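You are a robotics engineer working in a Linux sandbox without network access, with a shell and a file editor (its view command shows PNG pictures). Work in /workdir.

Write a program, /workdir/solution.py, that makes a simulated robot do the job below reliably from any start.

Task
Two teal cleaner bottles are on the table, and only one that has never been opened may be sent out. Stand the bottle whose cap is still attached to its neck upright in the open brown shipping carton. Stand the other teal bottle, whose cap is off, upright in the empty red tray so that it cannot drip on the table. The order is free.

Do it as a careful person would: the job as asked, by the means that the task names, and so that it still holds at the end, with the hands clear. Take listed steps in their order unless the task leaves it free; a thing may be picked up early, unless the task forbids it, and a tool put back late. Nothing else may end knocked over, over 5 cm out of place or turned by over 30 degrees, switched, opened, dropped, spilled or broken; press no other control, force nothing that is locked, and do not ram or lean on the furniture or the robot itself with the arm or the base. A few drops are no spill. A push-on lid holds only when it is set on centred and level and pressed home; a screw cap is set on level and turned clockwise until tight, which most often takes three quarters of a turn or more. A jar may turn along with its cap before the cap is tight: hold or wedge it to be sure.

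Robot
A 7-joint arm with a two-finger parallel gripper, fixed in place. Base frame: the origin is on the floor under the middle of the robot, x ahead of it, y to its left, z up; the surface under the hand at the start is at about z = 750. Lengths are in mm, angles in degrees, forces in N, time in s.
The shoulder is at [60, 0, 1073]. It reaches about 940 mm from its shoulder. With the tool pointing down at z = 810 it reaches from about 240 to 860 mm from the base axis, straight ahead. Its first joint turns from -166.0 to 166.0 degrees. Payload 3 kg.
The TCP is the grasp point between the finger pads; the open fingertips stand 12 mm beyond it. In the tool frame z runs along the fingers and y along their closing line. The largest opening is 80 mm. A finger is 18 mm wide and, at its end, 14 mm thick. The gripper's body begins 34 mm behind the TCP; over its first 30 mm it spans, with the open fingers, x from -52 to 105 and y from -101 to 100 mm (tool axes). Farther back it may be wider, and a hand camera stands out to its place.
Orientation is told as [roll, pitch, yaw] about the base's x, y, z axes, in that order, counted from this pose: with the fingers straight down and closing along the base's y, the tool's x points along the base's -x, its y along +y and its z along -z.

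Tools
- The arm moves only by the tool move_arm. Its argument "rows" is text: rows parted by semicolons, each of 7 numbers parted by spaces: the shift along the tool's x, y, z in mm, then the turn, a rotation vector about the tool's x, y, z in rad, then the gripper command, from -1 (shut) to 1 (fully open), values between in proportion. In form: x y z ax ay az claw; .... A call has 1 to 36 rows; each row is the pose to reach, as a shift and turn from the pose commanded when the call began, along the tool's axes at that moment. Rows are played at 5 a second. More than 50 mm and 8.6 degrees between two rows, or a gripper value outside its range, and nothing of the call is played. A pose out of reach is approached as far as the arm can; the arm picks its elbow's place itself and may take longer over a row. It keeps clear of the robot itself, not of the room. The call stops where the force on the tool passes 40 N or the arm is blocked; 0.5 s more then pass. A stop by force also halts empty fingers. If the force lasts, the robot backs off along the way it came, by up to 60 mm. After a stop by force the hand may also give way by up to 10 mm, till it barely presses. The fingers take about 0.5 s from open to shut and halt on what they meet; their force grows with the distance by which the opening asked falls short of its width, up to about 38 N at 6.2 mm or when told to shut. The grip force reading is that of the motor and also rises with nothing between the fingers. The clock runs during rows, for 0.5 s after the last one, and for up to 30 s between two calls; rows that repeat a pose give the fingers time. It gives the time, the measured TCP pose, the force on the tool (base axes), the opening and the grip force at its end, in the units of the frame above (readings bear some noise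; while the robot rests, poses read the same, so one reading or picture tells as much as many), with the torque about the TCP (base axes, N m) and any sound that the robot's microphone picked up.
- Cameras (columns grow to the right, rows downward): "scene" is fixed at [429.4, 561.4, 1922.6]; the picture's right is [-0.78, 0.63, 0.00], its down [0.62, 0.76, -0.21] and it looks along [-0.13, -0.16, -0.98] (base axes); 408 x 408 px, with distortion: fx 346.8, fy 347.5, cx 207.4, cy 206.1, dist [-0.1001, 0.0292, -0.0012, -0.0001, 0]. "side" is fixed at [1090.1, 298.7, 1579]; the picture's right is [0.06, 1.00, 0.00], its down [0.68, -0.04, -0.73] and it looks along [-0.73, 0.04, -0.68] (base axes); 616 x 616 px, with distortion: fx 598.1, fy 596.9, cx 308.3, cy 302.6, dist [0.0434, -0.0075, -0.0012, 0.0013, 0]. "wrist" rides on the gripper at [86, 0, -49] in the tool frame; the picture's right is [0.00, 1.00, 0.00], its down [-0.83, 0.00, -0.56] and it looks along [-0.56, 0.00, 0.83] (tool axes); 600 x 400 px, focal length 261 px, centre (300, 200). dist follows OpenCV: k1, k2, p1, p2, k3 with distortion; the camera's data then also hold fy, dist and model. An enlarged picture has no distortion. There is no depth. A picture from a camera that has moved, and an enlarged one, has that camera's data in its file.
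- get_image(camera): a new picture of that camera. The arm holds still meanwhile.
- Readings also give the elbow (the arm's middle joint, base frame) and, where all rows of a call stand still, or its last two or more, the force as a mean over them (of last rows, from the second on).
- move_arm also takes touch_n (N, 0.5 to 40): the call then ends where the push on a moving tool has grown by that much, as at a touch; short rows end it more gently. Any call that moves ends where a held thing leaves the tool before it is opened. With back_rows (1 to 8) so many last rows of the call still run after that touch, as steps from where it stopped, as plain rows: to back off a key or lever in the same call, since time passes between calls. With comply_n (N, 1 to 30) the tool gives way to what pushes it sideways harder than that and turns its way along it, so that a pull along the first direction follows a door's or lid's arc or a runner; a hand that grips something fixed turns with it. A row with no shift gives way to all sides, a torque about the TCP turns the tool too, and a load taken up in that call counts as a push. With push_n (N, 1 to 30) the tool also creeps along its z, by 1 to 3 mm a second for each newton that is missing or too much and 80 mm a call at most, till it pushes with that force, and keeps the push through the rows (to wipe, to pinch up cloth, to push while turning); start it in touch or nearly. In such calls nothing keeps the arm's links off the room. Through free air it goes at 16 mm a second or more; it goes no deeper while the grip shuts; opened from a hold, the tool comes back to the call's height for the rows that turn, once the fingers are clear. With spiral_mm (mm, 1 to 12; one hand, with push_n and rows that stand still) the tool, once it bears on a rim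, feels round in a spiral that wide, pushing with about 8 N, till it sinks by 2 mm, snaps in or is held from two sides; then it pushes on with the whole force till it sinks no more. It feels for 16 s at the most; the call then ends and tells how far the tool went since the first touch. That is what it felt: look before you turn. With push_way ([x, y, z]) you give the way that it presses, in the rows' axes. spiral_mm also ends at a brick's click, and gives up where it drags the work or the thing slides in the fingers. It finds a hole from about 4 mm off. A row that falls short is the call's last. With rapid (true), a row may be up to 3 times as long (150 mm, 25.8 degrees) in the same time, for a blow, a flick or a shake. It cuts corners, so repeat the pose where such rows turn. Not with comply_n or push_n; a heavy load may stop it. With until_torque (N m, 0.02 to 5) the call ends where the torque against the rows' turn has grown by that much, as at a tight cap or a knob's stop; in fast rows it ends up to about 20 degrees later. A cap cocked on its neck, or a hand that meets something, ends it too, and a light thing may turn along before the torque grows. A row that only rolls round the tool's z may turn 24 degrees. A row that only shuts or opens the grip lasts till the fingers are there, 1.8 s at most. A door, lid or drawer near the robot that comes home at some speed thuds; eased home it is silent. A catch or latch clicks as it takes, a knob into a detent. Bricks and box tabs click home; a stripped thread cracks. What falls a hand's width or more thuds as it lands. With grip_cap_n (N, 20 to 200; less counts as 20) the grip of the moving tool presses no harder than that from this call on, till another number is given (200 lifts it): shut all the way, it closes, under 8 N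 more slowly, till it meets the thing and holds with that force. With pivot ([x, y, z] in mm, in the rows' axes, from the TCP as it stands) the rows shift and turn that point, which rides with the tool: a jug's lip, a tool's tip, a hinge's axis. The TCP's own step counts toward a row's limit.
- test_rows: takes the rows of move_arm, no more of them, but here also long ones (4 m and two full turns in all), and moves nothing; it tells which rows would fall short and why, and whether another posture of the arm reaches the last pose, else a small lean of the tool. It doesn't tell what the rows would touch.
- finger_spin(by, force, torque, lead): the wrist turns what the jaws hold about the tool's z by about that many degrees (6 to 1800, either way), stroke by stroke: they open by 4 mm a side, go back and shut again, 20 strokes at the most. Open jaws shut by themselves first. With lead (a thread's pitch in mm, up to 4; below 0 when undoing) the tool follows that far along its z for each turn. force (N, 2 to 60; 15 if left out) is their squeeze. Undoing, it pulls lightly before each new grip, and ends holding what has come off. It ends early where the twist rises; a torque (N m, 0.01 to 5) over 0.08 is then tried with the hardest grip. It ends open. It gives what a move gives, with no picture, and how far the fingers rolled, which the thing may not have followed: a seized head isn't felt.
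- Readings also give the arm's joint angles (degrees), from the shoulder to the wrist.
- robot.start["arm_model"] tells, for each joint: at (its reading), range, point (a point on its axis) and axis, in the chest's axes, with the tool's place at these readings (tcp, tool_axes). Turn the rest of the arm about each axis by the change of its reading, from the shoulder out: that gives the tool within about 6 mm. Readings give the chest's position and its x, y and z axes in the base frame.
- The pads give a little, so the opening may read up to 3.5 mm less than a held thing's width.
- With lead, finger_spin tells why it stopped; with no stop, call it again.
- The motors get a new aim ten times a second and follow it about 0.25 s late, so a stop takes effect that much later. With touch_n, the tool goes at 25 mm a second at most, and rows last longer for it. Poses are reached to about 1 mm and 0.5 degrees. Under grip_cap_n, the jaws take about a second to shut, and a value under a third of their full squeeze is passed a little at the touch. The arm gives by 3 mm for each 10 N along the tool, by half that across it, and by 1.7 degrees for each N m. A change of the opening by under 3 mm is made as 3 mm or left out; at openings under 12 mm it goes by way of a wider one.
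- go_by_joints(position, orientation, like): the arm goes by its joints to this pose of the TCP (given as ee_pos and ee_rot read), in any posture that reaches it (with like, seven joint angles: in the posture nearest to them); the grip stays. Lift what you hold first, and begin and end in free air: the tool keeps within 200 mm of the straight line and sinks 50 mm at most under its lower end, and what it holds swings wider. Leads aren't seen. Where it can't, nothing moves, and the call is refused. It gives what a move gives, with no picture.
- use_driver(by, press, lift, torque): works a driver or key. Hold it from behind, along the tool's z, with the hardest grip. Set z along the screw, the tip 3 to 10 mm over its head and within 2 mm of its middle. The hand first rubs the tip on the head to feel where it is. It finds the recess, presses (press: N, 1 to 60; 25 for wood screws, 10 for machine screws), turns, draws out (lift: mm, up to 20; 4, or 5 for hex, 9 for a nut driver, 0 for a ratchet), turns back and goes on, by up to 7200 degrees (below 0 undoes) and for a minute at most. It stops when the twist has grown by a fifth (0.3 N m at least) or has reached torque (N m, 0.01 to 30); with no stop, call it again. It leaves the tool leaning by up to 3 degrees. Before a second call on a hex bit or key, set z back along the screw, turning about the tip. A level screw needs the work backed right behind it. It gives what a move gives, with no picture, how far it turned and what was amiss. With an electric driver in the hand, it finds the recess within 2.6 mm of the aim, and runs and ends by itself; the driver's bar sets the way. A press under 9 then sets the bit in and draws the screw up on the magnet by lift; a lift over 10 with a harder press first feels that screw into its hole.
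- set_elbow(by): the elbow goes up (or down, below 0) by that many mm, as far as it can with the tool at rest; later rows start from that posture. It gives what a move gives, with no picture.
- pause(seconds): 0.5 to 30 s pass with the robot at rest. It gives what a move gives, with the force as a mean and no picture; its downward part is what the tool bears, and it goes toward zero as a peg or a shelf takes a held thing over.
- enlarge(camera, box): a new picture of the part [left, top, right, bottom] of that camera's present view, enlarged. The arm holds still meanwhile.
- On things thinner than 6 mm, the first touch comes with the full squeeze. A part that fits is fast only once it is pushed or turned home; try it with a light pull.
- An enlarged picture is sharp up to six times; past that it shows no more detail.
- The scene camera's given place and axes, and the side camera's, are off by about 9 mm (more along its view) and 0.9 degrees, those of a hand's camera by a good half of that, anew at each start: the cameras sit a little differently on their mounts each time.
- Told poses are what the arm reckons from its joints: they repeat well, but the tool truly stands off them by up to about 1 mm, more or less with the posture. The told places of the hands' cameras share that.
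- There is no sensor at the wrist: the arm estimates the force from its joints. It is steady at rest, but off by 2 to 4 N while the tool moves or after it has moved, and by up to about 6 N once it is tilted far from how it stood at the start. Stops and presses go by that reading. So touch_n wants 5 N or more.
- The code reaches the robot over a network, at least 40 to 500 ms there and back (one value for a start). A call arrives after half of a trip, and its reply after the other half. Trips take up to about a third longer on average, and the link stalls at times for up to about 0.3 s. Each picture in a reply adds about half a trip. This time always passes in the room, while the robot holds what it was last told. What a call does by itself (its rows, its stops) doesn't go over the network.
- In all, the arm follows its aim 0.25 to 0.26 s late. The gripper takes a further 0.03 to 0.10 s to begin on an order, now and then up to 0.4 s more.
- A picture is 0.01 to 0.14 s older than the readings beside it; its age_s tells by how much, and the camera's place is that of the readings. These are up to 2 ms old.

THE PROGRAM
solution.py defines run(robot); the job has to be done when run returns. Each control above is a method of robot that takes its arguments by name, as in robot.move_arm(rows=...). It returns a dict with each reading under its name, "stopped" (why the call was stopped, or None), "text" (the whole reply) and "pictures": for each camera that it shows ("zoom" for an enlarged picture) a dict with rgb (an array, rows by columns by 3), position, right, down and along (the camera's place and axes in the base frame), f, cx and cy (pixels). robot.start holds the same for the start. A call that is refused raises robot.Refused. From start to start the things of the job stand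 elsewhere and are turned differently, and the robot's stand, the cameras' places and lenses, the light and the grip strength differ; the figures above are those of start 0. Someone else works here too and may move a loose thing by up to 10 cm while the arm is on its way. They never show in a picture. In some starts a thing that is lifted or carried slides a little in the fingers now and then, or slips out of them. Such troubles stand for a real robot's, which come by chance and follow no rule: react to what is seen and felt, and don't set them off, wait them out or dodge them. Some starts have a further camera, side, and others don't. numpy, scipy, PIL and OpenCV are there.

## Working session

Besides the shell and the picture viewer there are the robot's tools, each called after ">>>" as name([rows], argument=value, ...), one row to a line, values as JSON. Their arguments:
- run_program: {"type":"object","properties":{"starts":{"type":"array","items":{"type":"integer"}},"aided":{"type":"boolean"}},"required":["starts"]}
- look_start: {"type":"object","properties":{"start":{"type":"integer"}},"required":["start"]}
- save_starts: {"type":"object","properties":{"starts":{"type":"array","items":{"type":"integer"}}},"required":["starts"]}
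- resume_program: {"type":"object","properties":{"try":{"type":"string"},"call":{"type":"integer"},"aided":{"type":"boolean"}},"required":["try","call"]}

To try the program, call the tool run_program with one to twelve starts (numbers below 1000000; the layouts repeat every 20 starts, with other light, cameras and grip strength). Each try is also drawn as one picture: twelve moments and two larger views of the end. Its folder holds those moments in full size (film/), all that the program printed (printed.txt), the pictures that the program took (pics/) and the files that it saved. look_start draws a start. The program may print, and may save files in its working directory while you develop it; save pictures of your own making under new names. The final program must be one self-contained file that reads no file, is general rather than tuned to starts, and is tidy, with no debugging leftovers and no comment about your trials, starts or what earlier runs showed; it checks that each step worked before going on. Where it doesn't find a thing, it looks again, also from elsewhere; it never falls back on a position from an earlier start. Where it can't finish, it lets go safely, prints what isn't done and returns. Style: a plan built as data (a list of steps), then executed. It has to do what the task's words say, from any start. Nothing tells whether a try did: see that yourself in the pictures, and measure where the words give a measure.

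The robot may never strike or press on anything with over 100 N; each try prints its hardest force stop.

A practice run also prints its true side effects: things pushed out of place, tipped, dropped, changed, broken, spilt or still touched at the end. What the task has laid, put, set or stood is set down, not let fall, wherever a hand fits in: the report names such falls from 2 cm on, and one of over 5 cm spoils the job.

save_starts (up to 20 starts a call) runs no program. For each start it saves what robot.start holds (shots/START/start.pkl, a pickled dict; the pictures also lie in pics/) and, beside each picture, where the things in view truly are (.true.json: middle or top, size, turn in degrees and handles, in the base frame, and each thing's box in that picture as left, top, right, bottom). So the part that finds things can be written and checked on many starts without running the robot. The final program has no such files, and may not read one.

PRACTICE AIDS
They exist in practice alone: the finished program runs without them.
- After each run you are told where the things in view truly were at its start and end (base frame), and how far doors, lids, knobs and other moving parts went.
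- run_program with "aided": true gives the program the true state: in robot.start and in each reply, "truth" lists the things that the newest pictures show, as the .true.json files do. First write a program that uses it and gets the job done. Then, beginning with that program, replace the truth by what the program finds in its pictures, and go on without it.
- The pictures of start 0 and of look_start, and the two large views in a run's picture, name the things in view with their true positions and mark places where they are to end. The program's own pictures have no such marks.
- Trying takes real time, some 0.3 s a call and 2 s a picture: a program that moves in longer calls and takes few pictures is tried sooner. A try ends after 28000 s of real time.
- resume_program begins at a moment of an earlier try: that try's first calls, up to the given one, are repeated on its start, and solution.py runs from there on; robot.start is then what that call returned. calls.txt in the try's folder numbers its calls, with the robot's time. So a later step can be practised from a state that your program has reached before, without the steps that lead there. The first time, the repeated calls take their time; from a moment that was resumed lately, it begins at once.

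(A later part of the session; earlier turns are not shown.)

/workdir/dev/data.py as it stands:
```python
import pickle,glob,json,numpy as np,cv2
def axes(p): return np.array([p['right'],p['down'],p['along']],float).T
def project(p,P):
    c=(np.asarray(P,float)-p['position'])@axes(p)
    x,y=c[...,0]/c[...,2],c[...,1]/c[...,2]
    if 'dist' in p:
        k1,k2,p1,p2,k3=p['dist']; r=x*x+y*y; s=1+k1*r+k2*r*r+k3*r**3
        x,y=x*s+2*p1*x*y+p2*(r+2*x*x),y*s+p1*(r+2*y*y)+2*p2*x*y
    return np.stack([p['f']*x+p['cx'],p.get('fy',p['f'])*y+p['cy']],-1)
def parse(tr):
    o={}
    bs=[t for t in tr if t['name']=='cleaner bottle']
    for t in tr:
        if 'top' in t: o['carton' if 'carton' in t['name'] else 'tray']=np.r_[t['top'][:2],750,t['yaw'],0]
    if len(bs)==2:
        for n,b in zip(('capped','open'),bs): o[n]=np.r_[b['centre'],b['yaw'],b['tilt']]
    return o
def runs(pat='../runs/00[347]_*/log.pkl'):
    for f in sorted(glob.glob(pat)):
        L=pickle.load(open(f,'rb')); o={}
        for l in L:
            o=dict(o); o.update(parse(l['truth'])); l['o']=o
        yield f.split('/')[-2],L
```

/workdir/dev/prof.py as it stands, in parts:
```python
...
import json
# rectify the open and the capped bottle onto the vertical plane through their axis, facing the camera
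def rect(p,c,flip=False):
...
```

```bash
cd /workdir/dev; cat > part1.py <<'E'
"""Stand the capped teal bottle in the brown carton and the open one in the red tray.

The things are found by fitting their shapes to pictures of the hand camera, whose mount is
first measured on the finger pads. Each bottle is taken by its neck, carried low, set down by
touch and checked. Lengths are in mm, angles in degrees, all in the robot's base frame.
"""
from collections import namedtuple

import cv2
import numpy as np
from scipy.spatial.transform import Rotation

TABLE = 750.0
SHOULDER = np.array([60.0, 0.0, 1073.0])
X, Y, UP = np.eye(3)
CELL = 6.0
GRID = np.dstack(np.meshgrid(np.arange(-600, 1100, CELL), np.arange(-1050, 1050, CELL)))
IN_REACH = np.abs(np.linalg.norm(GRID - SHOULDER[:2], axis=2) - 640) < 340

Pose = namedtuple("Pose", "origin axes")


class Setback(Exception):
    """A step did not have the effect that it should have."""


# ---------------------------------------------------------------- geometry

def turn(axis, degrees):
    return Rotation.from_rotvec(np.radians(degrees) * np.asarray(axis, float)).as_matrix()


def unit(v):
    return v / (np.linalg.norm(v, axis=-1, keepdims=True) + 1e-9)


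def ramp(x, zero, one):
    return np.clip((x - zero) / (one - zero), 0, 1)


def azimuth(v):
    return np.degrees(np.arctan2(v[1], v[0]))


def bearing(point):
    return azimuth(point[:2] - SHOULDER[:2])


def radius(point):
    return np.linalg.norm(point[:2] - SHOULDER[:2])


def polar(r, angle, z):
    return np.r_[SHOULDER[:2] + r * turn(UP, angle)[:2, 0], z]


def apart(a, b):
    return np.linalg.norm(a[..., :2] - b[..., :2], axis=-1)


def standing(x, y, yaw):
    return Pose(np.array([x, y, TABLE]), turn(UP, yaw))


def to_base(pose, points):
    return pose.origin + points @ pose.axes.T


def to_local(pose, points):
    return (points - pose.origin) @ pose.axes


def lean(pose):
    return np.degrees(np.arccos(np.clip(pose.axes[2, 2], -1, 1)))


def nudged(pose, change, about):
    """The pose turned about one of its own points by change[3:], then shifted by change[:3]."""
    axes = turn(change[3:], 1) @ pose.axes
    return Pose(to_base(pose, about) + change[:3] - axes @ about, axes)


def along_lines(polylines, spacing):
    """Evenly spaced points on these polylines, and the direction of the line at each."""
    points, tangents = [], []
    for corners in map(np.array, polylines):
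        for a, b in zip(corners[:-1], corners[1:]):
            n = max(2, int(np.linalg.norm(b - a) / spacing))
            points.append(a + np.outer(np.arange(n) + 0.5, b - a) / n)
            tangents.append(np.tile(unit(b - a), (n, 1)))
    return np.vstack(points), np.vstack(tangents)


def lattice(*ranges):
    return np.stack(np.meshgrid(*ranges, indexing="ij"), -1).reshape(-1, len(ranges)).astype(float)


def climb(score, x, steps, levels):
    """Pattern search for the highest score; each row of steps is one way to vary x."""
    x, steps = np.array(x, float), np.array(steps, float)
    steps = np.diag(steps) if steps.ndim == 1 else steps
    best = score(x)
    for _ in range(levels):
        for _ in range(15):
            before = x
            for step in steps:
                for trial in (x + step, x - step):
                    value = score(trial)
                    if value > best:
                        x, best = trial, value
                        break
            if x is before:
                break
            value = score(2 * x - before)
            if value > best:
                x, best = 2 * x - before, value
        steps = steps / 2
    return x, best


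# ---------------------------------------------------------------- pictures

def blur(image, sigma):
    return cv2.GaussianBlur(image, (0, 0), sigma)


def read(image, uv):
    """The image's values at these pixel positions; zero outside of it."""
    where = np.clip(uv, -99, 9999).astype(np.float32).reshape(-1, uv.shape[-2], 2) - 0.5
    return cv2.remap(image, where, None, cv2.INTER_LINEAR).reshape(uv.shape[:-1] + image.shape[2:])


def doubled(way):
    """Code for the direction of a line, to be multiplied with an edge map."""
    x, y = way[..., 0], way[..., 1]
    return np.stack([y * y - x * x, -2 * x * y], -1)


def edge_map(rgb):
    """Strength and direction of the edges, evened out for the local contrast."""
    dx, dy = (cv2.Sobel(rgb, cv2.CV_32F, *order, scale=1 / 8) for order in ((1, 0), (0, 1)))
    xx, yy, xy = (dx * dx).sum(2), (dy * dy).sum(2), (dx * dy).sum(2)
    size = np.sqrt(xx + yy) + 1e-3
    return np.dstack([xx - yy, 2 * xy]) / (size * (2 * blur(size, 3) + 5))[..., None]


class View:
    """One picture with its camera, split into layers of colours and edges."""

    def __init__(self, picture, on_hand, mount=np.zeros(4)):
        self.picture = picture
        rgb = blur(picture["rgb"].astype(np.float32), 0.6)
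        r, g, b = cv2.split(rgb)
        hue, saturation, value = cv2.split(cv2.cvtColor(rgb, cv2.COLOR_RGB2HSV))
        hue = (hue + 90) % 360 - 90
        cyan = np.minimum(g, b) - r - 0.8 * np.maximum(b - g, 0) - 0.35 * np.maximum(g - b, 0)
        seen = np.pad(np.ones_like(value[4:-4, 4:-4]), 4)
        if on_hand:
            seen[260:, :230] = seen[260:, -230:] = 0
        self.layers = {
            "rgb": rgb,
            "value": value,
            "seen": seen,
            "edges": edge_map(rgb),
            "teal": ramp(cyan / (g + 12), 0.12, 0.32),
            "red": ramp(hue, -2, 4) * ramp(hue, 21, 15) * ramp(saturation, 0.45, 0.6),
            "brown": ramp(hue, 13, 19) * ramp(hue, 44, 36) * ramp(saturation, 0.2, 0.33),
            "bare": ramp(saturation, 0.32, 0.22) * ramp(value, 40, 70),
        }
        self.remount(mount)

    def remount(self, mount):
        """Correct the camera's told place by a shift in its own axes and a roll."""
        told = np.array([self.picture[key] for key in ("right", "down", "along")], float).T
        self.camera = Pose(self.picture["position"] + told @ mount[:3], told @ turn(UP, mount[3]))

    def project(self, points):
        lens = self.picture
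        local = to_local(self.camera, points)
        depth = np.maximum(local[..., 2], 1)
        x, y = local[..., 0] / depth, local[..., 1] / depth
        if "dist" in lens:
            k1, k2, p1, p2, k3 = lens["dist"]
            rr = np.minimum(x * x + y * y, 1)
            k = 1 + rr * (k1 + rr * (k2 + rr * k3))
            x, y = (x * k + 2 * p1 * x * y + p2 * (rr + 2 * x * x),
                    y * k + 2 * p2 * x * y + p1 * (rr + 2 * y * y))
        return np.stack([lens["f"] * x + lens["cx"], lens.get("fy", lens["f"]) * y + lens["cy"]], -1)

    def layer(self, name, sigma=0):
        if not sigma:
            return self.layers[name]
        if (name, sigma) not in self.layers:
            self.layers[name, sigma] = blur(self.layers[name], sigma)
        return self.layers[name, sigma]

    def at(self, name, points, sigma=0):
        return read(self.layer(name, sigma), self.project(points))

    def edges_along(self, points, tangents, sigma):
        uv = self.project(points)
        way = unit(self.project(points + tangents) - uv)
        return (read(self.layer("edges", sigma), uv) * doubled(way)).sum(-1)


def from_above(views, name, z):
    """Map of a layer on the level plane at z: the mean over the views that show each cell."""
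    points = np.dstack([GRID, np.full(GRID.shape[:2], z)])
    total, count = 0, 0
    for view in views:
        seen = view.at("seen", points)[..., None]
        found = edge_map(view.at("rgb", points)) if name == "edges" else view.at(name, points)[..., None]
        total, count = total + seen * found, count + seen
    return np.squeeze(total / np.maximum(count, 1))


def cell_of(points):
    return (points[..., :2] - GRID[0, 0]) / CELL + 0.5


def correlate(image, offsets, weights):
    """For each cell of a map, the weighted mean of its values at these offsets (mm)."""
    cells = np.round(offsets[:, :2] / CELL).astype(int)
    half = np.abs(cells).max()
    kernel = np.zeros((2 * half + 1, 2 * half + 1), np.float32)
    np.add.at(kernel, (cells[:, 1] + half, cells[:, 0] + half), weights / len(cells))
    return cv2.filter2D(image, -1, kernel, borderType=cv2.BORDER_CONSTANT)


def measure_mount(views, hand):
    """How the hand camera sits, from the outline of the open jaws' black pads.

    hand is the hand's pose in the last view. Returns the mount and the contrast along the outline.
    """
    pad = [(8.3, 42, 8), (8.3, 49.5, 8), (9.2, 49, -7), (-9.4, 48.8, -7), (-9.4, 43, -7)]
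    points, tangents = along_lines([pad, [(x, -y, z) for x, y, z in pad[::-1]]], 1.5)
    points, tangents = to_base(hand, points), tangents @ hand.axes.T
    shade = np.mean([np.log(np.minimum(view.layer("value"), 130) + 20) for view in views], 0)
    view = views[-1]

    def contrast(image, shifted, gap):
        uv = view.project(shifted)
        out = unit(view.project(shifted + tangents) - uv)[..., ::-1] * [gap, -gap]
        return (read(image, uv + out) - read(image, uv - out)).mean(-1)

    def score(mount):
        view.remount(mount)
        return contrast(shade, points, 2)

    view.remount(np.zeros(4))
    shifts = lattice(np.arange(-21, 22, 1.5), np.arange(-21, 22, 1.5), np.arange(-30, 31, 2))
    coarse = contrast(blur(shade, 2), points - (shifts @ view.camera.axes.T)[:, None], 4)
    shade = blur(shade, 1)
    return climb(score, np.r_[shifts[coarse.argmax()], 0], [1, 1, 1, 0.3], 4)


# ---------------------------------------------------------------- the things

class Container:
    """An open box of one colour, known by its half length and width, its height and its flaps."""

    def __init__(self, name, colour, length, width, height, flap=None):
        self.name, self.colour, self.height = name, colour, height
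        self.inside = np.array([length - 5, width - 5])
        corners = np.array([(1, 1), (-1, 1), (-1, -1), (1, -1), (1, 1)]) * [length, width]
        edges = [np.c_[corners, np.full(5, height)]]
        self.level_edges = {height: along_lines(edges, CELL)}
        walls = [np.c_[corners, np.full(5, z)] for z in np.linspace(10, height, 4)]
        for side in (1, -1) if flap else ():
            hinge = np.array([(-length, side * width, height), (length, side * width, height)])
            out = np.array([0, side * flap[0], flap[1]])
            edges.append([hinge[0], hinge[0] + out, hinge[1] + out, hinge[1]])
            walls += [hinge + share * out for share in (0.25, 0.5, 0.75, 1)]
        if flap:
            self.level_edges[height + flap[1]] = along_lines([edge[1:3] for edge in edges[1:]], CELL)
        self.edges = along_lines(edges, 8)
        self.walls = along_lines(walls, 10)[0]
        self.opening = lattice(np.linspace(-1, 1, 11), np.linspace(-1, 1, 7), [1]) * np.r_[self.inside - 6, height]

    def search(self, views):
        """The likeliest pose anywhere in reach."""
        colour = from_above(views, self.colour, TABLE + self.height)
        maps = {z: cv2.split(blur(from_above(views, "edges", TABLE + z), 1)) for z in self.level_edges}
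        found = []
        for yaw in range(0, 180, 4):
            back = turn(UP, -yaw)
            score = 0
            for z, (points, tangents) in self.level_edges.items():
                for image, weights in zip(maps[z], doubled(tangents @ back).T):
                    score = score + correlate(image, points @ back, weights)
            score = (score + 0.2) * correlate(colour, self.opening @ back, 1.0) * IN_REACH
            found.append((score.max(), *GRID.reshape(-1, 2)[score.argmax()], yaw))
        return standing(*max(found)[1:])

    def refine(self, views, pose):
        """The best pose near this one, or None if the views don't bear it out."""
        def score(x, sigma):
            trial = standing(*x)
            points, tangents = to_base(trial, self.edges[0]), self.edges[1] @ trial.axes.T
            return sum(view.edges_along(points, tangents, sigma).sum() for view in views)

        x = np.r_[pose.origin[:2], azimuth(pose.axes[:, 0])]
        x, _ = climb(lambda x: score(x, 2.5), x, [3, 3, 1.5], 1)
        x, total = climb(lambda x: score(x, 1), x, [1.5, 1.5, 0.8], 2)
        pose = standing(*x)
        outline, opening = to_base(pose, self.edges[0]), to_base(pose, self.opening)
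        free = [view.at("seen", outline) * (1 - view.at("teal", outline)) for view in views]
        shown = [view.at("seen", opening) * (1 - view.at("teal", opening)) for view in views]
        coloured = sum(weight @ view.at(self.colour, opening) for weight, view in zip(shown, views))
        self.q = (np.max(free, 0).mean(), total / (np.sum(free) + 1), coloured / (np.sum(shown) + 1))
        return pose

    def room(self, pose, points):
        """The least level distance from these points to the walls; negative if one is outside."""
        return (self.inside - np.abs(to_local(pose, points)[..., :2])).min()


class Bottle:
    """A bottle made of rings: height, the two half widths, and how square the ring is."""

    BODY = [(0, 47, 28, 2.6), (10, 49.5, 30.2, 2.6), (45, 49.5, 30.2, 2.6), (80, 49.5, 30.2, 2.6),
            (115, 49.5, 30.2, 2.6), (150, 49.5, 30.2, 2.6), (161, 48.8, 29.9, 2.6), (172, 46, 28.6, 2.5),
            (185, 38, 25.4, 2.4), (200, 28.6, 22.3, 2.2), (212, 23, 20, 2), (224, 18.3, 18, 2)]

    def __init__(self, name, top_rings):
        self.name = name
        z, a, b, n = np.array(self.BODY + [(z, r, r, 2) for z, r in top_rings]).T[..., None]
        angles = np.radians(np.arange(0, 360, 10))
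        c, s = np.cos(angles), np.sin(angles)
        scale = (np.abs(c) ** n + np.abs(s) ** n) ** (-1 / n)
        self.rings = np.dstack([a * scale * c, b * scale * s, z + 0 * angles])
        self.around = (np.roll(self.rings, -1, 1) - np.roll(self.rings, 1, 1)) / 2
        self.normals = unit(np.cross(self.around, np.gradient(self.rings, axis=0)))
        self.top, self.neck_width = z[-1, 0], 2 * a[-2, 0]
        self.core = (self.rings[4::2, ::6] * [0.55, 0.8, 1]).reshape(-1, 3)

    def outline(self, eye):
        """Points where lines of sight from the eye graze the surface, with their normals."""
        both = np.dstack([self.rings, self.normals])
        facing = ((eye - self.rings) * self.normals).sum(2)
        found = []
        for a, b, p, q in ((facing, np.roll(facing, 1, 1), both, np.roll(both, 1, 1)),
                           (facing[1:], facing[:-1], both[1:], both[:-1])):
            cut = a * b < 0
            found.append(p[cut] + (q[cut] - p[cut]) * (a[cut] / (a[cut] - b[cut]))[:, None])
        return np.hsplit(np.vstack(found), 2)

    def match(self, views, pose, sigma):
        """How well the outline and the top rim lie on teal-backed edges."""
        total, count = 0, 0
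        for view in views:
            points, normals = self.outline(to_local(pose, view.camera.origin))
            uv = view.project(to_base(pose, points))
            out = unit(view.project(to_base(pose, points + normals)) - uv)
            teal, gap = view.layer("teal", sigma), (2 + sigma) * out
            step = read(teal, uv - gap) - read(teal, uv + gap)
            edge = -(read(view.layer("edges", sigma), uv) * doubled(out)).sum(1)
            rim = view.edges_along(to_base(pose, self.rings[-1]), unit(self.around[-1]) @ pose.axes.T, sigma)
            total += (edge + 0.5 * step).mean() + rim.mean()
            count += read(view.layer("seen"), uv).mean()
        return total / max(count, 1)

    def refine(self, views, pose, ways, about=120 * UP):
        """The best pose that these ways of moving reach from this one, and its match."""
        change = np.zeros(6)
        for sigma, size, levels in ((3, 1, 2), (1, 0.4, 3)):
            change, value = climb(lambda c: self.match(views, nudged(pose, c, about), sigma),
                                  change, size * ways, levels)
        return nudged(pose, change, about), value

    def filled(self, views, points):
        """The share of these points that the views show as teal."""
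        seen = sum(view.at("seen", points).mean(-1) for view in views)
        teal = sum((view.at("seen", points) * view.at("teal", points, 1)).mean(-1) for view in views)
        return teal / np.maximum(seen, 0.8)

    def mouth_shade(self, views, pose):
        """Brightness of the top over that of the shoulder: an open mouth is dark."""
        top = to_base(pose, self.rings[-1] * [0.6, 0.6, 1])
        shoulder = to_base(pose, self.rings[9])
        ratios = [np.median(view.at("value", top)) / (np.percentile(view.at("value", shoulder), 70) + 1)
                  for view in views if view.at("seen", top).min() > 0.5]
        return np.median(ratios) if ratios else np.nan


CARTON = Container("brown carton", "brown", 119, 89, 100, flap=(38, 81))
TRAY = Container("red tray", "red", 130, 75, 50)
CAPPED = Bottle("capped bottle", [(228, 17.5), (229, 19.2), (236, 19.2), (243, 19.2), (250, 19.1), (252, 18.3)])
OPEN = Bottle("open bottle", [(230, 17), (235, 16.9)])
ON_TABLE = np.diag([4.0, 4, 0, 0, 0, 12])[[0, 1, 5]]
FREELY = np.diag([4.0, 4, 4, 3, 3, 8])


def standing_bottles(views):
    """All upright bottles in the views, as (match, bottle, pose), the best first."""
    spots = GRID[IN_REACH]
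    spots = spots[from_above(views, "teal", TABLE + 190)[IN_REACH] > 0.3][:30000]
    if not len(spots):
        return []
    fill = OPEN.filled(views, np.c_[spots, np.full(len(spots), TABLE)][:, None] + OPEN.core)
    found = []
    for _ in range(8):
        if fill.max() < 0.6:
            break
        spot = spots[fill.argmax()]
        fill[apart(spots, spot) < 20] = 0
        for bottle in (CAPPED, OPEN):
            rough = max((climb(lambda x: bottle.match(views, standing(*x), 4), [*spot, yaw], [6, 6, 20], 1)
                         for yaw in (0, 60, 120)), key=lambda fit: fit[1])
            pose, value = bottle.refine(views, standing(*rough[0]), ON_TABLE)
            found.append((value, bottle, pose))
    return sorted(found, key=lambda fit: -fit[0])
E
cat > t1.py <<'E'
import sys,time,pickle
from data import runs
from part1 import *
from multiprocessing import Pool
R0=np.diag([-1.,1.,-1.])
def hand(l): return Pose(np.array(l['last']['ee_pos']),Rotation.from_euler('xyz',l['last']['ee_rot'],degrees=True).as_matrix()@R0)
def err(p,o): return '%4.1f/%3.0f'%(apart(p.origin,o),(azimuth(p.axes[:,0])-o[3]+90)%180-90)
def one(a):
    name,L=a; T={}
    for l in L: T.setdefault(l['tag'],l)
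    V=[View(T[k]['pic'],True) for k in('cal0','cal1','cal2')]
    t=time.time(); m,c=measure_mount(V,hand(T['cal2'])); t1=time.time()
    for v in V: v.remount(m)
    s='%-11s %s %.2f'%(name,np.round(m,1),c); o=T['cal2']['o']
    for k,C in(('carton',CARTON),('tray',TRAY)):
        p=C.search(V); p2=C.refine(V,p); s+=' | %s %s %s'%(err(p,o[k]),err(p2,o[k]),np.round(C.q,2))
        v=[View(T[k]['pic'],True,m)]; p=C.refine(v,C.search(v)); s+=' %s %s'%(err(p,T[k]['o'][k]),np.round(C.q,2))
    return s+' %.1f %.1f'%(t1-t,time.time()-t1),name,m
if __name__=='__main__':
    cv2.setNumThreads(1); M={}
    with Pool(2) as p:
        for s,n,m in p.imap(one,runs()): print(s); M[n]=m
    pickle.dump(M,open('mount4.pkl','wb'))
E
python3 t1.py; python3 - <<'E'
import pickle
print({tuple(pickle.load(open('/workdir/shots/%d/start.pkl'%i,'rb'))['chest position']) for i in range(20)})
E
```

```text
003_start0  [-21. -21.  22.   0.] 0.84 | 44.7/  3 37.3/  1 [0.94 0.29 0.95] 40.9/  0 [0.95 0.31 0.91] | 51.0/  2 38.6/  1 [1.   0.25 0.73] 39.1/  0 [1.   0.42 0.98] 0.5 4.7
003_start11 [-21. -19.  24.   0.] 0.84 | 114.3/-85 113.0/-86 [0.79 0.22 0.79] 32.2/ -0 [0.99 0.28 0.92] | 26.3/  2 29.9/  2 [1.   0.31 0.79] 29.3/  0 [1.   0.49 0.89] 0.4 4.8
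003_start14 [-18.5 -22.   22.    0. ] 0.84 | 28.3/  4 38.3/ -3 [1.   0.15 0.89] 30.4/  3 [0.96 0.22 0.94] | 20.4/ -1 23.9/  0 [1.   0.28 0.87] 31.1/ -0 [1.   0.43 0.78] 0.3 4.7
004_start1  [ -9.8 -20.5  23.    0.2] 0.83 | 27.8/ -3 32.9/ -1 [1.  0.2 0.9]  7.2/  1 [0.99 0.29 0.97] | 53.0/  0 46.0/  0 [1.   0.37 0.87] 23.1/  0 [1.   0.39 0.89] 0.3 4.9
004_start2  [-19.9 -21.   20.    0. ] 0.83 | 36.1/ -2 36.2/ -0 [1.   0.21 0.85] 38.6/ -1 [0.95 0.31 0.93] | 47.5/  1 52.7/  0 [1.   0.28 0.8 ] 27.8/ -0 [1.   0.49 0.96] 0.4 4.7
004_start20 [  6.5 -22.   20.    0. ] 0.84 | 69.8/  3 67.8/ -0 [0.96 0.17 0.91] 15.5/ -0 [0.95 0.27 0.89] | 55.9/ -2 62.8/ -6 [1.   0.24 0.85] 22.2/ -1 [1.   0.41 0.81] 0.3 4.9
004_start3  [-14.5 -21.   22.5   0.1] 0.83 | 31.2/  2 30.3/  0 [0.62 0.32 0.95] 34.3/ -0 [0.98 0.34 0.87] | 46.7/  0 47.2/  0 [1.   0.29 0.88] 32.1/ -0 [1.   0.44 0.88] 0.3 4.6
004_start4  [  9.  -13.5  30.1   0.2] 0.83 | 75.9/-80 75.4/-80 [0.99 0.11 0.95] 21.2/  0 [0.94 0.34 0.9 ] | 50.0/ -1 53.6/ -0 [0.98 0.31 0.86] 27.1/ -0 [1.   0.5  0.88] 0.2 4.8
004_start5  [ -8.  -21.5  20.2   0.1] 0.83 | 33.2/  2 26.4/  2 [0.64 0.31 0.91] 13.6/  0 [0.97 0.29 0.97] | 38.1/ -1 41.0/ -0 [1.   0.31 0.88] 24.6/ -1 [1.   0.41 0.88] 0.3 4.7
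004_start6  [  7.2 -20.4  23.    0. ] 0.84 | 42.8/  1 41.0/ -0 [0.57 0.24 0.96]  6.6/  1 [1.   0.27 0.9 ] | 50.8/  0 55.8/  1 [1.   0.28 0.86] 28.4/  2 [1.   0.44 0.85] 0.3 4.8
004_start7  [-27.  -19.5  24.   -0.3] 0.84 | 81.8/ 19 81.0/ 16 [1.   0.14 0.81] 35.9/ -0 [0.95 0.3  0.92] | 50.9/ -1 48.8/ -1 [1.   0.3  0.74] 43.3/ -0 [1.   0.42 0.86] 0.3 4.8
007_start10 [ 10.5 -22.   20.    0. ] 0.84 | 92.6/  1 92.5/  2 [0.92 0.19 0.91] 20.1/ -0 [0.97 0.34 0.92] | 40.7/ -1 33.6/ -3 [1.   0.43 0.93] 28.5/ -2 [1.   0.48 0.84] 0.3 4.9
007_start12 [-23. -21.  20.   0.] 0.84 | 26.6/  1 23.1/  1 [0.98 0.21 0.91] 38.4/  1 [0.97 0.3  0.89] | 57.6/  4 56.4/  1 [1.   0.24 0.84] 26.7/ -3 [1.   0.42 0.92] 0.3 4.8
007_start13 [ 15.5 -17.   28.   -0.1] 0.84 | 29.1/-88 29.0/-90 [0.86 0.15 0.97] 78.7/ -1 [1.   0.26 0.93] | 48.1/ -1 42.9/  0 [1.   0.43 0.97] 18.3/  0 [1.   0.55 0.89] 0.3 5.0
007_start15 [-15.2 -18.8  24.4  -0. ] 0.83 | 46.6/  1 49.6/  0 [0.98 0.21 0.86] 21.7/  1 [0.96 0.28 0.96] | 20.2/ -2 26.8/ -0 [1.   0.28 0.74] 42.3/ -0 [1.   0.5  0.87] 0.3 4.8
007_start16 [ -6. -22.  22.   0.] 0.84 | 40.4/ -7 45.8/ -9 [0.96 0.17 0.95] 22.5/  1 [0.99 0.3  0.93] | 44.9/  3 38.4/  0 [1.   0.29 0.88] 20.0/  1 [1.   0.5  0.89] 0.2 4.7
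007_start17 [ 20.  -15.5  30.    0.2] 0.84 | 46.2/  4 41.8/  2 [0.95 0.19 0.9 ] 14.1/ -1 [0.97 0.31 0.92] | 60.8/ -1 61.8/ -1 [1.   0.32 0.86] 23.4/ -1 [1.   0.48 0.82] 0.3 4.8
007_start18 [-27.1 -22.   21.5  -0. ] 0.84 | 60.4/ -7 61.7/ -1 [0.97 0.28 0.89] 49.3/ -1 [0.95 0.33 0.9 ] | 56.0/  1 61.3/  1 [1.   0.27 0.73] 51.2/ -0 [1.   0.49 0.87] 0.2 4.7
007_start19 [-21. -21.  22.   0.] 0.84 | 90.0/-81 85.6/-81 [0.98 0.17 0.91] 43.5/ -0 [0.97 0.28 0.9 ] | 58.2/  2 61.0/  0 [1.   0.33 0.83] 41.6/ -0 [1.   0.48 0.9 ] 0.3 4.8
007_start8  [-21.  -19.5  23.   -0.3] 0.84 | 48.3/  4 49.8/  5 [1.   0.13 0.93] 35.4/  0 [0.97 0.31 0.96] | 30.5/  0 34.9/  0 [1.   0.32 0.86] 33.9/  1 [1.   0.54 0.93] 0.2 4.9
007_start9  [ 11.5 -22.   19.    0. ] 0.84 | 55.4/  2 40.6/  2 [1.   0.2  0.93] 20.6/ -0 [1.   0.34 0.98] | 36.1/ -3 40.6/  0 [1.   0.32 0.93] 24.2/ -0 [1.   0.43 0.94] 0.4 4.7
{(-0.2, 0.0, 1073.0), (0.1, 0.0, 1073.0), (0.1, 0.1, 1073.1), (0.2, 0.0, 1073.0), (0.1, -0.2, 1073.1), (-0.1, 0.0, 1073.0), (0.0, -0.2, 1073.0), (-0.2, 0.0, 1072.8), (-0.1, 0.0, 1072.8), (-0.2, 0.1, 1073.0), (-0.0, -0.0, 1072.9), (0.1, 0.1, 1072.8), (0.0, 0.0, 1073.1), (0.2, -0.1, 1073.1), (0.1, 0.0, 1072.9), (-0.1, 0.0, 1072.9), (-0.0, -0.1, 1072.8), (0.0, -0.0, 1073.0), (0.1, 0.1, 1072.9)}
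```

```bash
cd /workdir/dev; sed -i 's/\[\.\.\., ::-1\] \* \[gap, -gap\]/[..., ::-1] * [-gap, gap]/' part1.py; python3 t1.py
```

```text
003_start0  [21.1  1.  19.  -0.3] 0.81 | 21.5/ -1 22.2/  1 [0.95 0.32 0.98] 23.5/  0 [0.99 0.33 0.98] | 20.0/ -2 20.7/ -0 [1.   0.32 0.92] 11.1/  0 [1.   0.43 0.99] 0.4 4.9
003_start11 [ -9.9 -14.5  -2.   -0.2] 0.82 | 107.1/-89 107.3/-88 [0.81 0.23 0.76] 15.6/  0 [1.   0.6  0.98] |  8.2/  2  9.7/  1 [1.   0.49 0.94] 15.8/  0 [1.   0.68 0.95] 0.4 4.8
003_start14 [-12.5 -20.   -8.   -0.4] 0.75 | 17.2/  4 17.2/ -0 [1.   0.28 0.91] 21.4/  1 [0.99 0.47 0.98] | 22.1/  3 29.0/  1 [1.   0.27 0.82] 23.2/  0 [1.   0.65 0.99] 0.4 4.9
004_start1  [19.6  2.9 21.   0.3] 0.85 | 39.7/  1 38.9/ -1 [1.   0.27 0.93] 26.3/ -1 [0.99 0.33 0.96] | 25.5/  0 26.0/  0 [1.   0.4  0.96] 16.6/ -0 [1.   0.44 0.89] 0.3 4.8
004_start2  [20.5  8.  26.   0. ] 0.76 |  6.7/ -2  4.7/ -1 [1.   0.25 0.96] 12.8/ -0 [0.96 0.32 0.94] | 28.6/  1 26.6/ -0 [1.   0.36 0.9 ] 23.2/ -0 [1.   0.44 0.89] 0.3 4.8
004_start20 [ 4.6 10.8 30.   0. ] 0.86 | 41.2/ -1 37.3/ -0 [0.95 0.24 0.97] 22.2/ -0 [0.95 0.28 0.89] | 15.3/ -2 16.3/ -1 [1.   0.29 0.85] 13.0/ -0 [1.   0.42 0.77] 0.3 4.9
004_start3  [21.   2.5 21.   0.1] 0.89 | 39.4/  2 36.7/  0 [0.7  0.32 0.93] 11.1/ -1 [0.98 0.35 0.87] | 26.1/  0 18.7/ -1 [1.   0.27 0.9 ] 22.0/  0 [1.   0.44 0.89] 0.3 4.9
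004_start4  [19.9  4.  20.2  0.4] 0.77 | 42.4/  0 36.2/  0 [1.   0.21 0.94] 18.3/ -0 [0.96 0.38 0.98] | 16.4/ -1 12.8/ -0 [1.   0.23 0.89] 23.7/ -0 [1.   0.44 0.97] 0.3 4.9
004_start5  [ -5.4 -17.5  -6.2  -0.2] 0.84 |  8.5/ -2  9.3/ -0 [0.69 0.52 0.94] 15.0/ -0 [1.   0.61 0.98] | 19.8/ -1 17.2/ -1 [1.   0.41 0.93] 15.3/ -1 [1.   0.6  0.96] 0.3 4.8
004_start6  [-21.2   1.8  20.   -0.2] 0.85 | 127.8/ 89 133.1/-89 [0.86 0.2  0.75] 32.1/  0 [1.   0.29 0.92] |  9.2/  4  7.0/  2 [1.   0.33 0.9 ] 23.3/  2 [1.   0.45 0.85] 0.2 4.7
004_start7  [22.   4.1 23.  -0.2] 0.89 |  5.1/ -1  1.8/  1 [1.   0.15 0.93]  9.9/  0 [0.94 0.31 0.89] | 18.0/  3 14.7/  2 [1.   0.37 0.9 ] 14.3/ -0 [1.   0.44 0.89] 0.3 4.7
007_start10 [ 11.9 -18.5  -7.8   0.2] 0.77 | 28.0/ -3 33.2/ -1 [0.83 0.25 0.95] 21.6/ -0 [1.   0.45 0.99] | 25.5/ -1 23.9/ -1 [1.   0.47 0.99] 20.8/ -1 [1.   0.64 0.98] 0.3 4.7
007_start12 [20.5  4.  20.   0.5] 0.78 | 37.4/  1 33.5/ -1 [0.99 0.25 0.91] 15.2/  0 [0.98 0.33 0.96] | 27.7/  0 26.8/ -0 [1.   0.38 0.94] 26.5/ -0 [1.   0.44 0.89] 0.3 4.8
007_start13 [  9.2 -20.   -8.    0.2] 0.79 | 29.3/  0 26.9/ -0 [0.86 0.27 0.92] 20.4/ -0 [1.   0.51 0.97] | 29.1/ -1 32.7/ -0 [1.   0.34 0.95] 20.9/  0 [1.   0.64 0.98] 0.2 4.7
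007_start15 [  3.  -20.  -10.    0.4] 0.70 | 26.0/  1 25.9/ -1 [0.94 0.32 0.93] 27.9/ -1 [1.   0.64 0.97] |  1.4/  2  4.9/ -0 [1.   0.23 0.82] 27.2/ -0 [1.   0.64 0.97] 0.3 4.8
007_start16 [  6.6 -20.   -8.    0.3] 0.80 | 23.4/  1 22.5/ -0 [0.93 0.5  0.96] 15.5/  0 [1.   0.65 0.98] | 18.1/  3 12.6/  0 [1.   0.4  0.92] 16.2/  0 [1.   0.66 0.98] 0.3 4.8
007_start17 [  7.6 -20.   -7.5  -0.1] 0.82 | 31.4/ -4 33.3/ -4 [0.93 0.21 0.92] 23.6/ -1 [1.   0.62 0.96] | 24.3/ -1 24.2/  0 [1.   0.39 0.93] 23.9/  0 [1.   0.64 0.99] 0.4 4.7
007_start18 [  3.9 -20.   -8.    0.4] 0.73 | 37.5/ -3 30.1/ -1 [0.9  0.33 0.98] 23.8/ -0 [0.99 0.6  0.98] | 21.8/ -3 29.9/ -2 [1.   0.31 0.84] 26.3/ -1 [1.   0.68 0.94] 0.3 4.7
007_start19 [21.5  2.  20.  -0.1] 0.85 | 36.2/ -1 40.9/ -0 [0.92 0.25 0.93]  7.8/ -0 [0.97 0.33 0.91] | 16.1/  2 15.3/  0 [1.   0.33 0.9 ] 22.7/  0 [1.   0.46 0.9 ] 0.3 4.6
007_start8  [ 11.9 -12.5   0.    0.4] 0.71 | 30.0/  0 24.8/  0 [1.   0.28 0.96] 21.7/  0 [1.   0.62 0.98] | 20.6/  0 23.9/ -1 [1.   0.27 0.87] 22.0/ -0 [1.   0.63 0.99] 0.4 4.7
007_start9  [22.2  7.  25.   0. ] 0.87 | 48.3/ -2 45.1/ -0 [1.   0.25 0.91] 30.4/ -1 [1.   0.33 0.98] |  3.0/ -3  6.4/  0 [1.   0.28 0.78] 29.9/ -0 [1.   0.42 0.82] 0.3 4.5
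```

```bash
cd /workdir/dev; sed -i 's/np.log(np.minimum(view.layer("value"), 130) + 20)/np.log((np.minimum(view.layer("value"), 130) + 20) \/ 150)/' part1.py; cat > t0.py <<'E'
from t1 import *
M=pickle.load(open('mount.pkl','rb'))
for name,L in runs():
    T={}
    for l in L: T.setdefault(l['tag'],l)
    V=[View(T[k]['pic'],True) for k in('cal0','cal1','cal2')]
    m,c=measure_mount(V,hand(T['cal2'])); m1,c1=measure_mount(V[2:],hand(T['cal2']))
    print(name,np.round(m,1),round(c,2),np.round(M[name][[0,1,2,5]],1),np.round(m1-m,1),round(c1,2))
E
python3 t0.py
```

```text
003_start0 [  6.  -17.9 -26.2  -0.4] 0.24 [4.9 4.9 4.8 0.1] [ 0.   2.4 -2.8  0.1] 0.29
003_start11 [ -0.5 -22.2 -24.9   0.4] 0.24 [-0.5  0.   8.   0.4] [ 0.   1.1 -0.6  0.1] 0.3
003_start14 [ 10.5  -6.2 -10.5  -0. ] 0.12 [-3.9 -2.6 -9.2  0.1] [ 0.  -0.2  2.2 -0.6] 0.16
004_start1 [ -7.5 -27.2 -32.8  -0.6] 0.26 [-6.4 -3.2 -2.2  0.1] [21.  41.8 38.5  0.9] 0.22
004_start2 [ -1.5 -15.4 -26.1   0.2] 0.22 [ 0.2  8.   4.  -0.2] [ 0.  -0.1  0.2  0. ] 0.28
004_start20 [ 12.   -1.8 -13.6  -0.4] 0.19 [ -1.9   4.2 -16.   -0.6] [ 0.  -0.2  1.1 -0.2] 0.22
004_start3 [ -1.  -23.4 -34.5   0.3] 0.27 [-2.2 -0.6 -2.8 -0.1] [ 0.5 -0.5  0.8  0.5] 0.36
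004_start4 [ -3.  -18.8 -27.4  -0.3] 0.29 [-1.9  5.   4.5 -0. ] [ 1.   0.2 -0.1  0.9] 0.33
004_start5 [  6.8 -20.2 -30.8   1. ] 0.17 [ 4.8 -6.4 -0.2 -0.6] [-23.6  21.9  43.9  -0.8] 0.26
004_start6 [13.5 -3.6 -7.2  0.1] 0.13 [ 2.   1.9 -8.8  0.4] [-26.9   2.   -3.1  -0.1] 0.21
004_start7 [ -3.  -24.4 -32.   -0.2] 0.25 [-2.6 -1.5 -1.8  0.4] [ 1.  -0.1 -0.2  0.9] 0.26
007_start10 [-18.9  13.  -26.8  -0. ] 0.16 [ 0.8 -1.4 -8.8 -0.5] [ 32.4 -21.   16.4   0. ] 0.16
007_start12 [  8.5 -11.4  -8.2   0.4] 0.15 [-3.2 -2.5 -2.2  0.2] [-10.2  -6.5 -22.6  -1.3] 0.21
007_start13 [  0.9 -22.5 -31.5  -0.1] 0.25 [ 1.5 -4.   1.5  0.2] [-0.9 -2.4 -1.2 -0.5] 0.29
007_start15 [  1.5 -18.9 -32.5   0.1] 0.26 [ 0.8  5.2 -1.2 -0.3] [ 0.   0.6 -0.2  0.1] 0.28
007_start16 [ -0.5 -19.  -28.8  -0. ] 0.11 [-3.2 -4.8 -1.5  0.2] [-16.5  16.5  30.8   0.8] 0.18
007_start17 [  3.  -18.9 -29.4   0.4] 0.23 [ 1.9  2.8  0.8 -0.4] [ 0.   1.9 -2.1  0.2] 0.26
007_start18 [  5.5 -19.  -30.1   0.3] 0.21 [ 2.5  1.5 -0.8 -0.2] [-1.  -3.5 -1.4  0.4] 0.3
007_start19 [  2.5 -19.2 -35.    0.7] 0.22 [ 1.8  4.5 -3.5  0. ] [-1.  -0.4  0.1 -0.6] 0.27
007_start8 [  1.5 -20.5 -27.   -0.2] 0.22 [3.9 0.2 5.8 0.4] [ 0.   1.6 -1.   0. ] 0.28
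007_start9 [ -9.   -8.  -30.6  -0.4] 0.22 [-5.8 -9.2  3.5 -0.6] [-11.4  15.5  38.6   0.6] 0.22
```

```bash
cd /workdir/dev; sed -i 's/\[\.\.\., ::-1\] \* \[-gap, gap\]/[..., ::-1] * [gap, -gap]/' part1.py; python3 t0.py | cut -c1-110 | head -30; python3 t1.py | cut -c1-12,36-
```

```text
003_start0 [5.5 5.2 4.1 0. ] 0.79 [4.9 4.9 4.8 0.1] [ 0.   0.  -0.1  0. ] 0.98
003_start11 [-0.8  0.2  7.2  0. ] 0.67 [-0.5  0.   8.   0.4] [ 0.  -0.2 -0.2  0.1] 0.94
003_start14 [-2.1 -1.1 -8.9  0.3] 0.66 [-3.9 -2.6 -9.2  0.1] [ 0.   0.1  0.  -0. ] 0.85
004_start1 [-5.5 -2.5 -3.   0.1] 0.72 [-6.4 -3.2 -2.2  0.1] [0.  0.  0.1 0.1] 0.91
004_start2 [-1.6  8.   3.2 -0.5] 0.73 [ 0.2  8.   4.  -0.2] [0.  0.  0.  0.1] 0.92
004_start20 [ -2.8   4.8 -15.9  -0.7] 0.76 [ -1.9   4.2 -16.   -0.6] [ 0.  -0.1 -0.2  0. ] 1.0
004_start3 [-1.5  0.8 -3.1 -0.1] 0.78 [-2.2 -0.6 -2.8 -0.1] [ 0.   0.1  0.1 -0. ] 1.0
004_start4 [-2.5  6.   2.5 -0.4] 0.83 [-1.9  5.   4.5 -0. ] [0. 0. 0. 0.] 1.03
004_start5 [ 4.9 -5.2 -0.9 -0.5] 0.75 [ 4.8 -6.4 -0.2 -0.6] [0.1 0.1 0.1 0.1] 1.01
004_start6 [ 0.   2.9 -8.4  0. ] 0.69 [ 2.   1.9 -8.8  0.4] [0.1 0.  0.1 0.1] 0.9
004_start7 [-1.8 -0.1 -2.2  0.4] 0.72 [-2.6 -1.5 -1.8  0.4] [ 0.  0.  0. -0.] 0.89
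007_start10 [ 0.5 -1.1 -9.8 -0.4] 0.6 [ 0.8 -1.4 -8.8 -0.5] [0. 0. 0. 0.] 0.89
007_start12 [-3.6 -1.8 -4.   0. ] 0.76 [-3.2 -2.5 -2.2  0.2] [0. 0. 0. 0.] 0.97
007_start13 [ 0.9 -3.2  1.6  0.2] 0.76 [ 1.5 -4.   1.5  0.2] [0. 0. 0. 0.] 0.97
007_start15 [ 0.5  6.2 -2.5 -0.4] 0.83 [ 0.8  5.2 -1.2 -0.3] [ 0.  -0.1 -0.1  0.1] 1.03
007_start16 [-1.9 -3.5 -0.8  0.5] 0.65 [-3.2 -4.8 -1.5  0.2] [ 0.   0.  -0.1 -0.1] 0.88
007_start17 [ 1.5  3.8  2.  -0.7] 0.69 [ 1.9  2.8  0.8 -0.4] [0. 0. 0. 0.] 0.88
007_start18 [ 3.2  2.2 -0.6 -0.1] 0.8 [ 2.5  1.5 -0.8 -0.2] [0. 0. 0. 0.] 0.99
007_start19 [ 1.4  4.5 -4.4 -0.2] 0.7 [ 1.8  4.5 -3.5  0. ] [0.  0.1 0.  0. ] 0.91
007_start8 [ 1.4  1.6  4.8 -0.3] 0.66 [3.9 0.2 5.8 0.4] [0.1 0.  0.  0.1] 0.89
007_start9 [-7.6 -7.6  2.9 -1. ] 0.63 [-5.8 -9.2  3.5 -0.6] [ 0.1 -0.2 -0.1  0.1] 0.84
003_start0  |  2.8/ -1  2.5/  0 [0.95 0.62 0.98]  2.2/  1 [1.   0.58 0.99] |  4.1/  2  2.2/  1 [1.   0.66 0.99]  2.1/  0 [1.   0.64 0.98] 0.3 4.6
003_start11 .67 | 73.9/  3 78.4/ -0 [0.72 0.23 0.88]  4.0/  0 [1.   0.59 0.98] |  8.9/  2  9.2/  0 [1.   0.53 0.94]  3.3/  1 [1.   0.64 0.97] 0.3 4.5
003_start14 .66 |  4.5/  0  1.1/ -0 [1.   0.52 0.95]  2.0/ -0 [1.   0.59 0.97] |  4.5/ -1  4.0/ -0 [1.   0.65 0.99]  1.4/ -1 [1.   0.65 0.99] 0.2 4.3
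004_start1  .72 |  2.0/  1  1.6/ -0 [1.   0.51 0.98]  1.8/ -0 [1.   0.61 0.98] |  7.1/  0  1.1/  0 [1.   0.54 0.99]  3.9/  0 [1.   0.63 0.97] 0.2 4.4
004_start2  .73 |  6.7/ -2  4.6/ -0 [1.   0.45 0.99]  0.8/  0 [0.99 0.59 0.98] |  2.0/  1  3.9/  1 [1.   0.53 1.  ]  0.8/  0 [1.   0.59 0.99] 0.2 4.5
004_start20 7] 0.76 |  2.8/ -1  1.8/  1 [0.96 0.52 0.93]  2.5/  1 [1.   0.58 0.98] |  5.4/  2  4.3/  1 [1.   0.63 0.99]  1.6/  0 [1.   0.65 0.98] 0.2 4.6
004_start3  .78 |  2.0/  2  2.5/  0 [0.7  0.61 0.96]  2.5/ -0 [1.   0.57 0.97] |  4.5/  0  1.8/  0 [1.   0.51 0.99]  1.8/ -0 [1.   0.59 0.98] 0.3 4.6
004_start4  .83 |  6.0/  0  6.0/  0 [1.   0.43 0.96]  0.8/  1 [0.99 0.64 0.98] |  2.2/ -1  2.0/  1 [1.   0.52 0.98]  3.8/  0 [1.   0.65 0.98] 0.2 4.6
004_start5  .75 |  3.6/ -2  2.6/  1 [0.65 0.75 0.94]  1.6/  0 [1.   0.61 0.98] |  3.2/ -1  2.3/ -0 [1.   0.56 0.97]  2.3/ -0 [1.   0.55 0.97] 0.3 4.6
004_start6  .69 |  8.2/  1  4.7/  1 [0.58 0.46 0.97]  1.8/  1 [1.   0.58 0.98] |  8.5/  0  4.6/  1 [1.   0.45 1.  ]  1.5/  1 [1.   0.57 0.99] 0.2 4.7
004_start7  .72 |  1.4/ -1  2.5/  0 [1.   0.47 0.97]  4.8/ -0 [1.   0.57 0.96] |  1.0/ -1  3.2/ -1 [1.   0.59 0.99]  4.0/ -1 [1.   0.59 0.98] 0.3 4.7
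007_start10 .60 |  2.2/  1  3.4/  0 [0.89 0.57 0.95]  1.1/  0 [1.   0.61 0.99] |  1.4/ -1  1.0/ -0 [1.   0.69 1.  ]  3.8/ -1 [1.   0.67 0.98] 0.2 4.5
007_start12 .76 |  5.8/ -3  2.5/ -0 [1.   0.64 0.97]  2.0/  0 [1.   0.6  0.99] |  3.0/  0  2.1/  0 [1.   0.6  0.99]  3.8/  0 [1.   0.63 0.99] 0.3 4.6
007_start13 .76 |  4.1/  0  0.7/  0 [0.89 0.6  0.95]  2.0/ -0 [1.   0.63 0.99] |  4.5/ -1  0.6/ -0 [1.   0.69 0.99]  1.6/  0 [1.   0.63 0.99] 0.3 4.7
007_start15 .83 |  7.2/  1  1.2/ -0 [0.94 0.4  0.97]  2.5/ -0 [1.   0.64 0.97] |  5.1/  2  6.8/  0 [1.   0.49 0.98]  3.3/  0 [1.   0.62 0.97] 0.3 4.6
007_start16 .65 |  6.7/  1  3.8/ -1 [0.92 0.51 0.96]  3.8/ -0 [1.   0.66 0.98] |  2.0/ -1  6.8/  0 [1.   0.57 0.99]  5.5/  0 [1.   0.6  0.98] 0.3 4.6
007_start17 .69 |  1.4/  0  2.8/  0 [0.94 0.48 0.9 ]  3.4/  0 [1.   0.57 0.96] | 10.0/ -1  5.0/  1 [1.   0.48 1.  ]  4.7/  0 [1.   0.55 0.98] 0.4 4.7
007_start18 .80 |  4.1/  1  2.0/ -0 [0.95 0.53 0.95]  0.7/  0 [0.98 0.59 0.98] |  6.7/  1  3.4/  0 [1.   0.44 0.98]  3.8/ -0 [1.   0.65 0.94] 0.3 4.7
007_start19 .70 |  4.1/ -1  1.8/ -0 [0.93 0.72 0.95]  1.3/  1 [0.99 0.59 0.98] |  2.8/  2  1.8/  0 [1.   0.64 0.99]  2.0/  0 [1.   0.64 0.98] 0.3 4.9
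007_start8  .66 |  7.0/  0  9.2/  1 [1.   0.39 0.98]  2.5/  1 [1.   0.62 0.98] |  6.4/  0  8.1/  1 [1.   0.4  0.94]  3.5/  0 [1.   0.6  0.99] 0.3 4.9
007_start9  .63 |  7.1/  2  3.7/  1 [1.   0.56 0.99]  1.3/  0 [1.   0.61 0.99] |  6.7/  1  4.8/  1 [1.   0.51 0.97]  3.1/  1 [1.   0.63 0.98] 0.3 4.9
```

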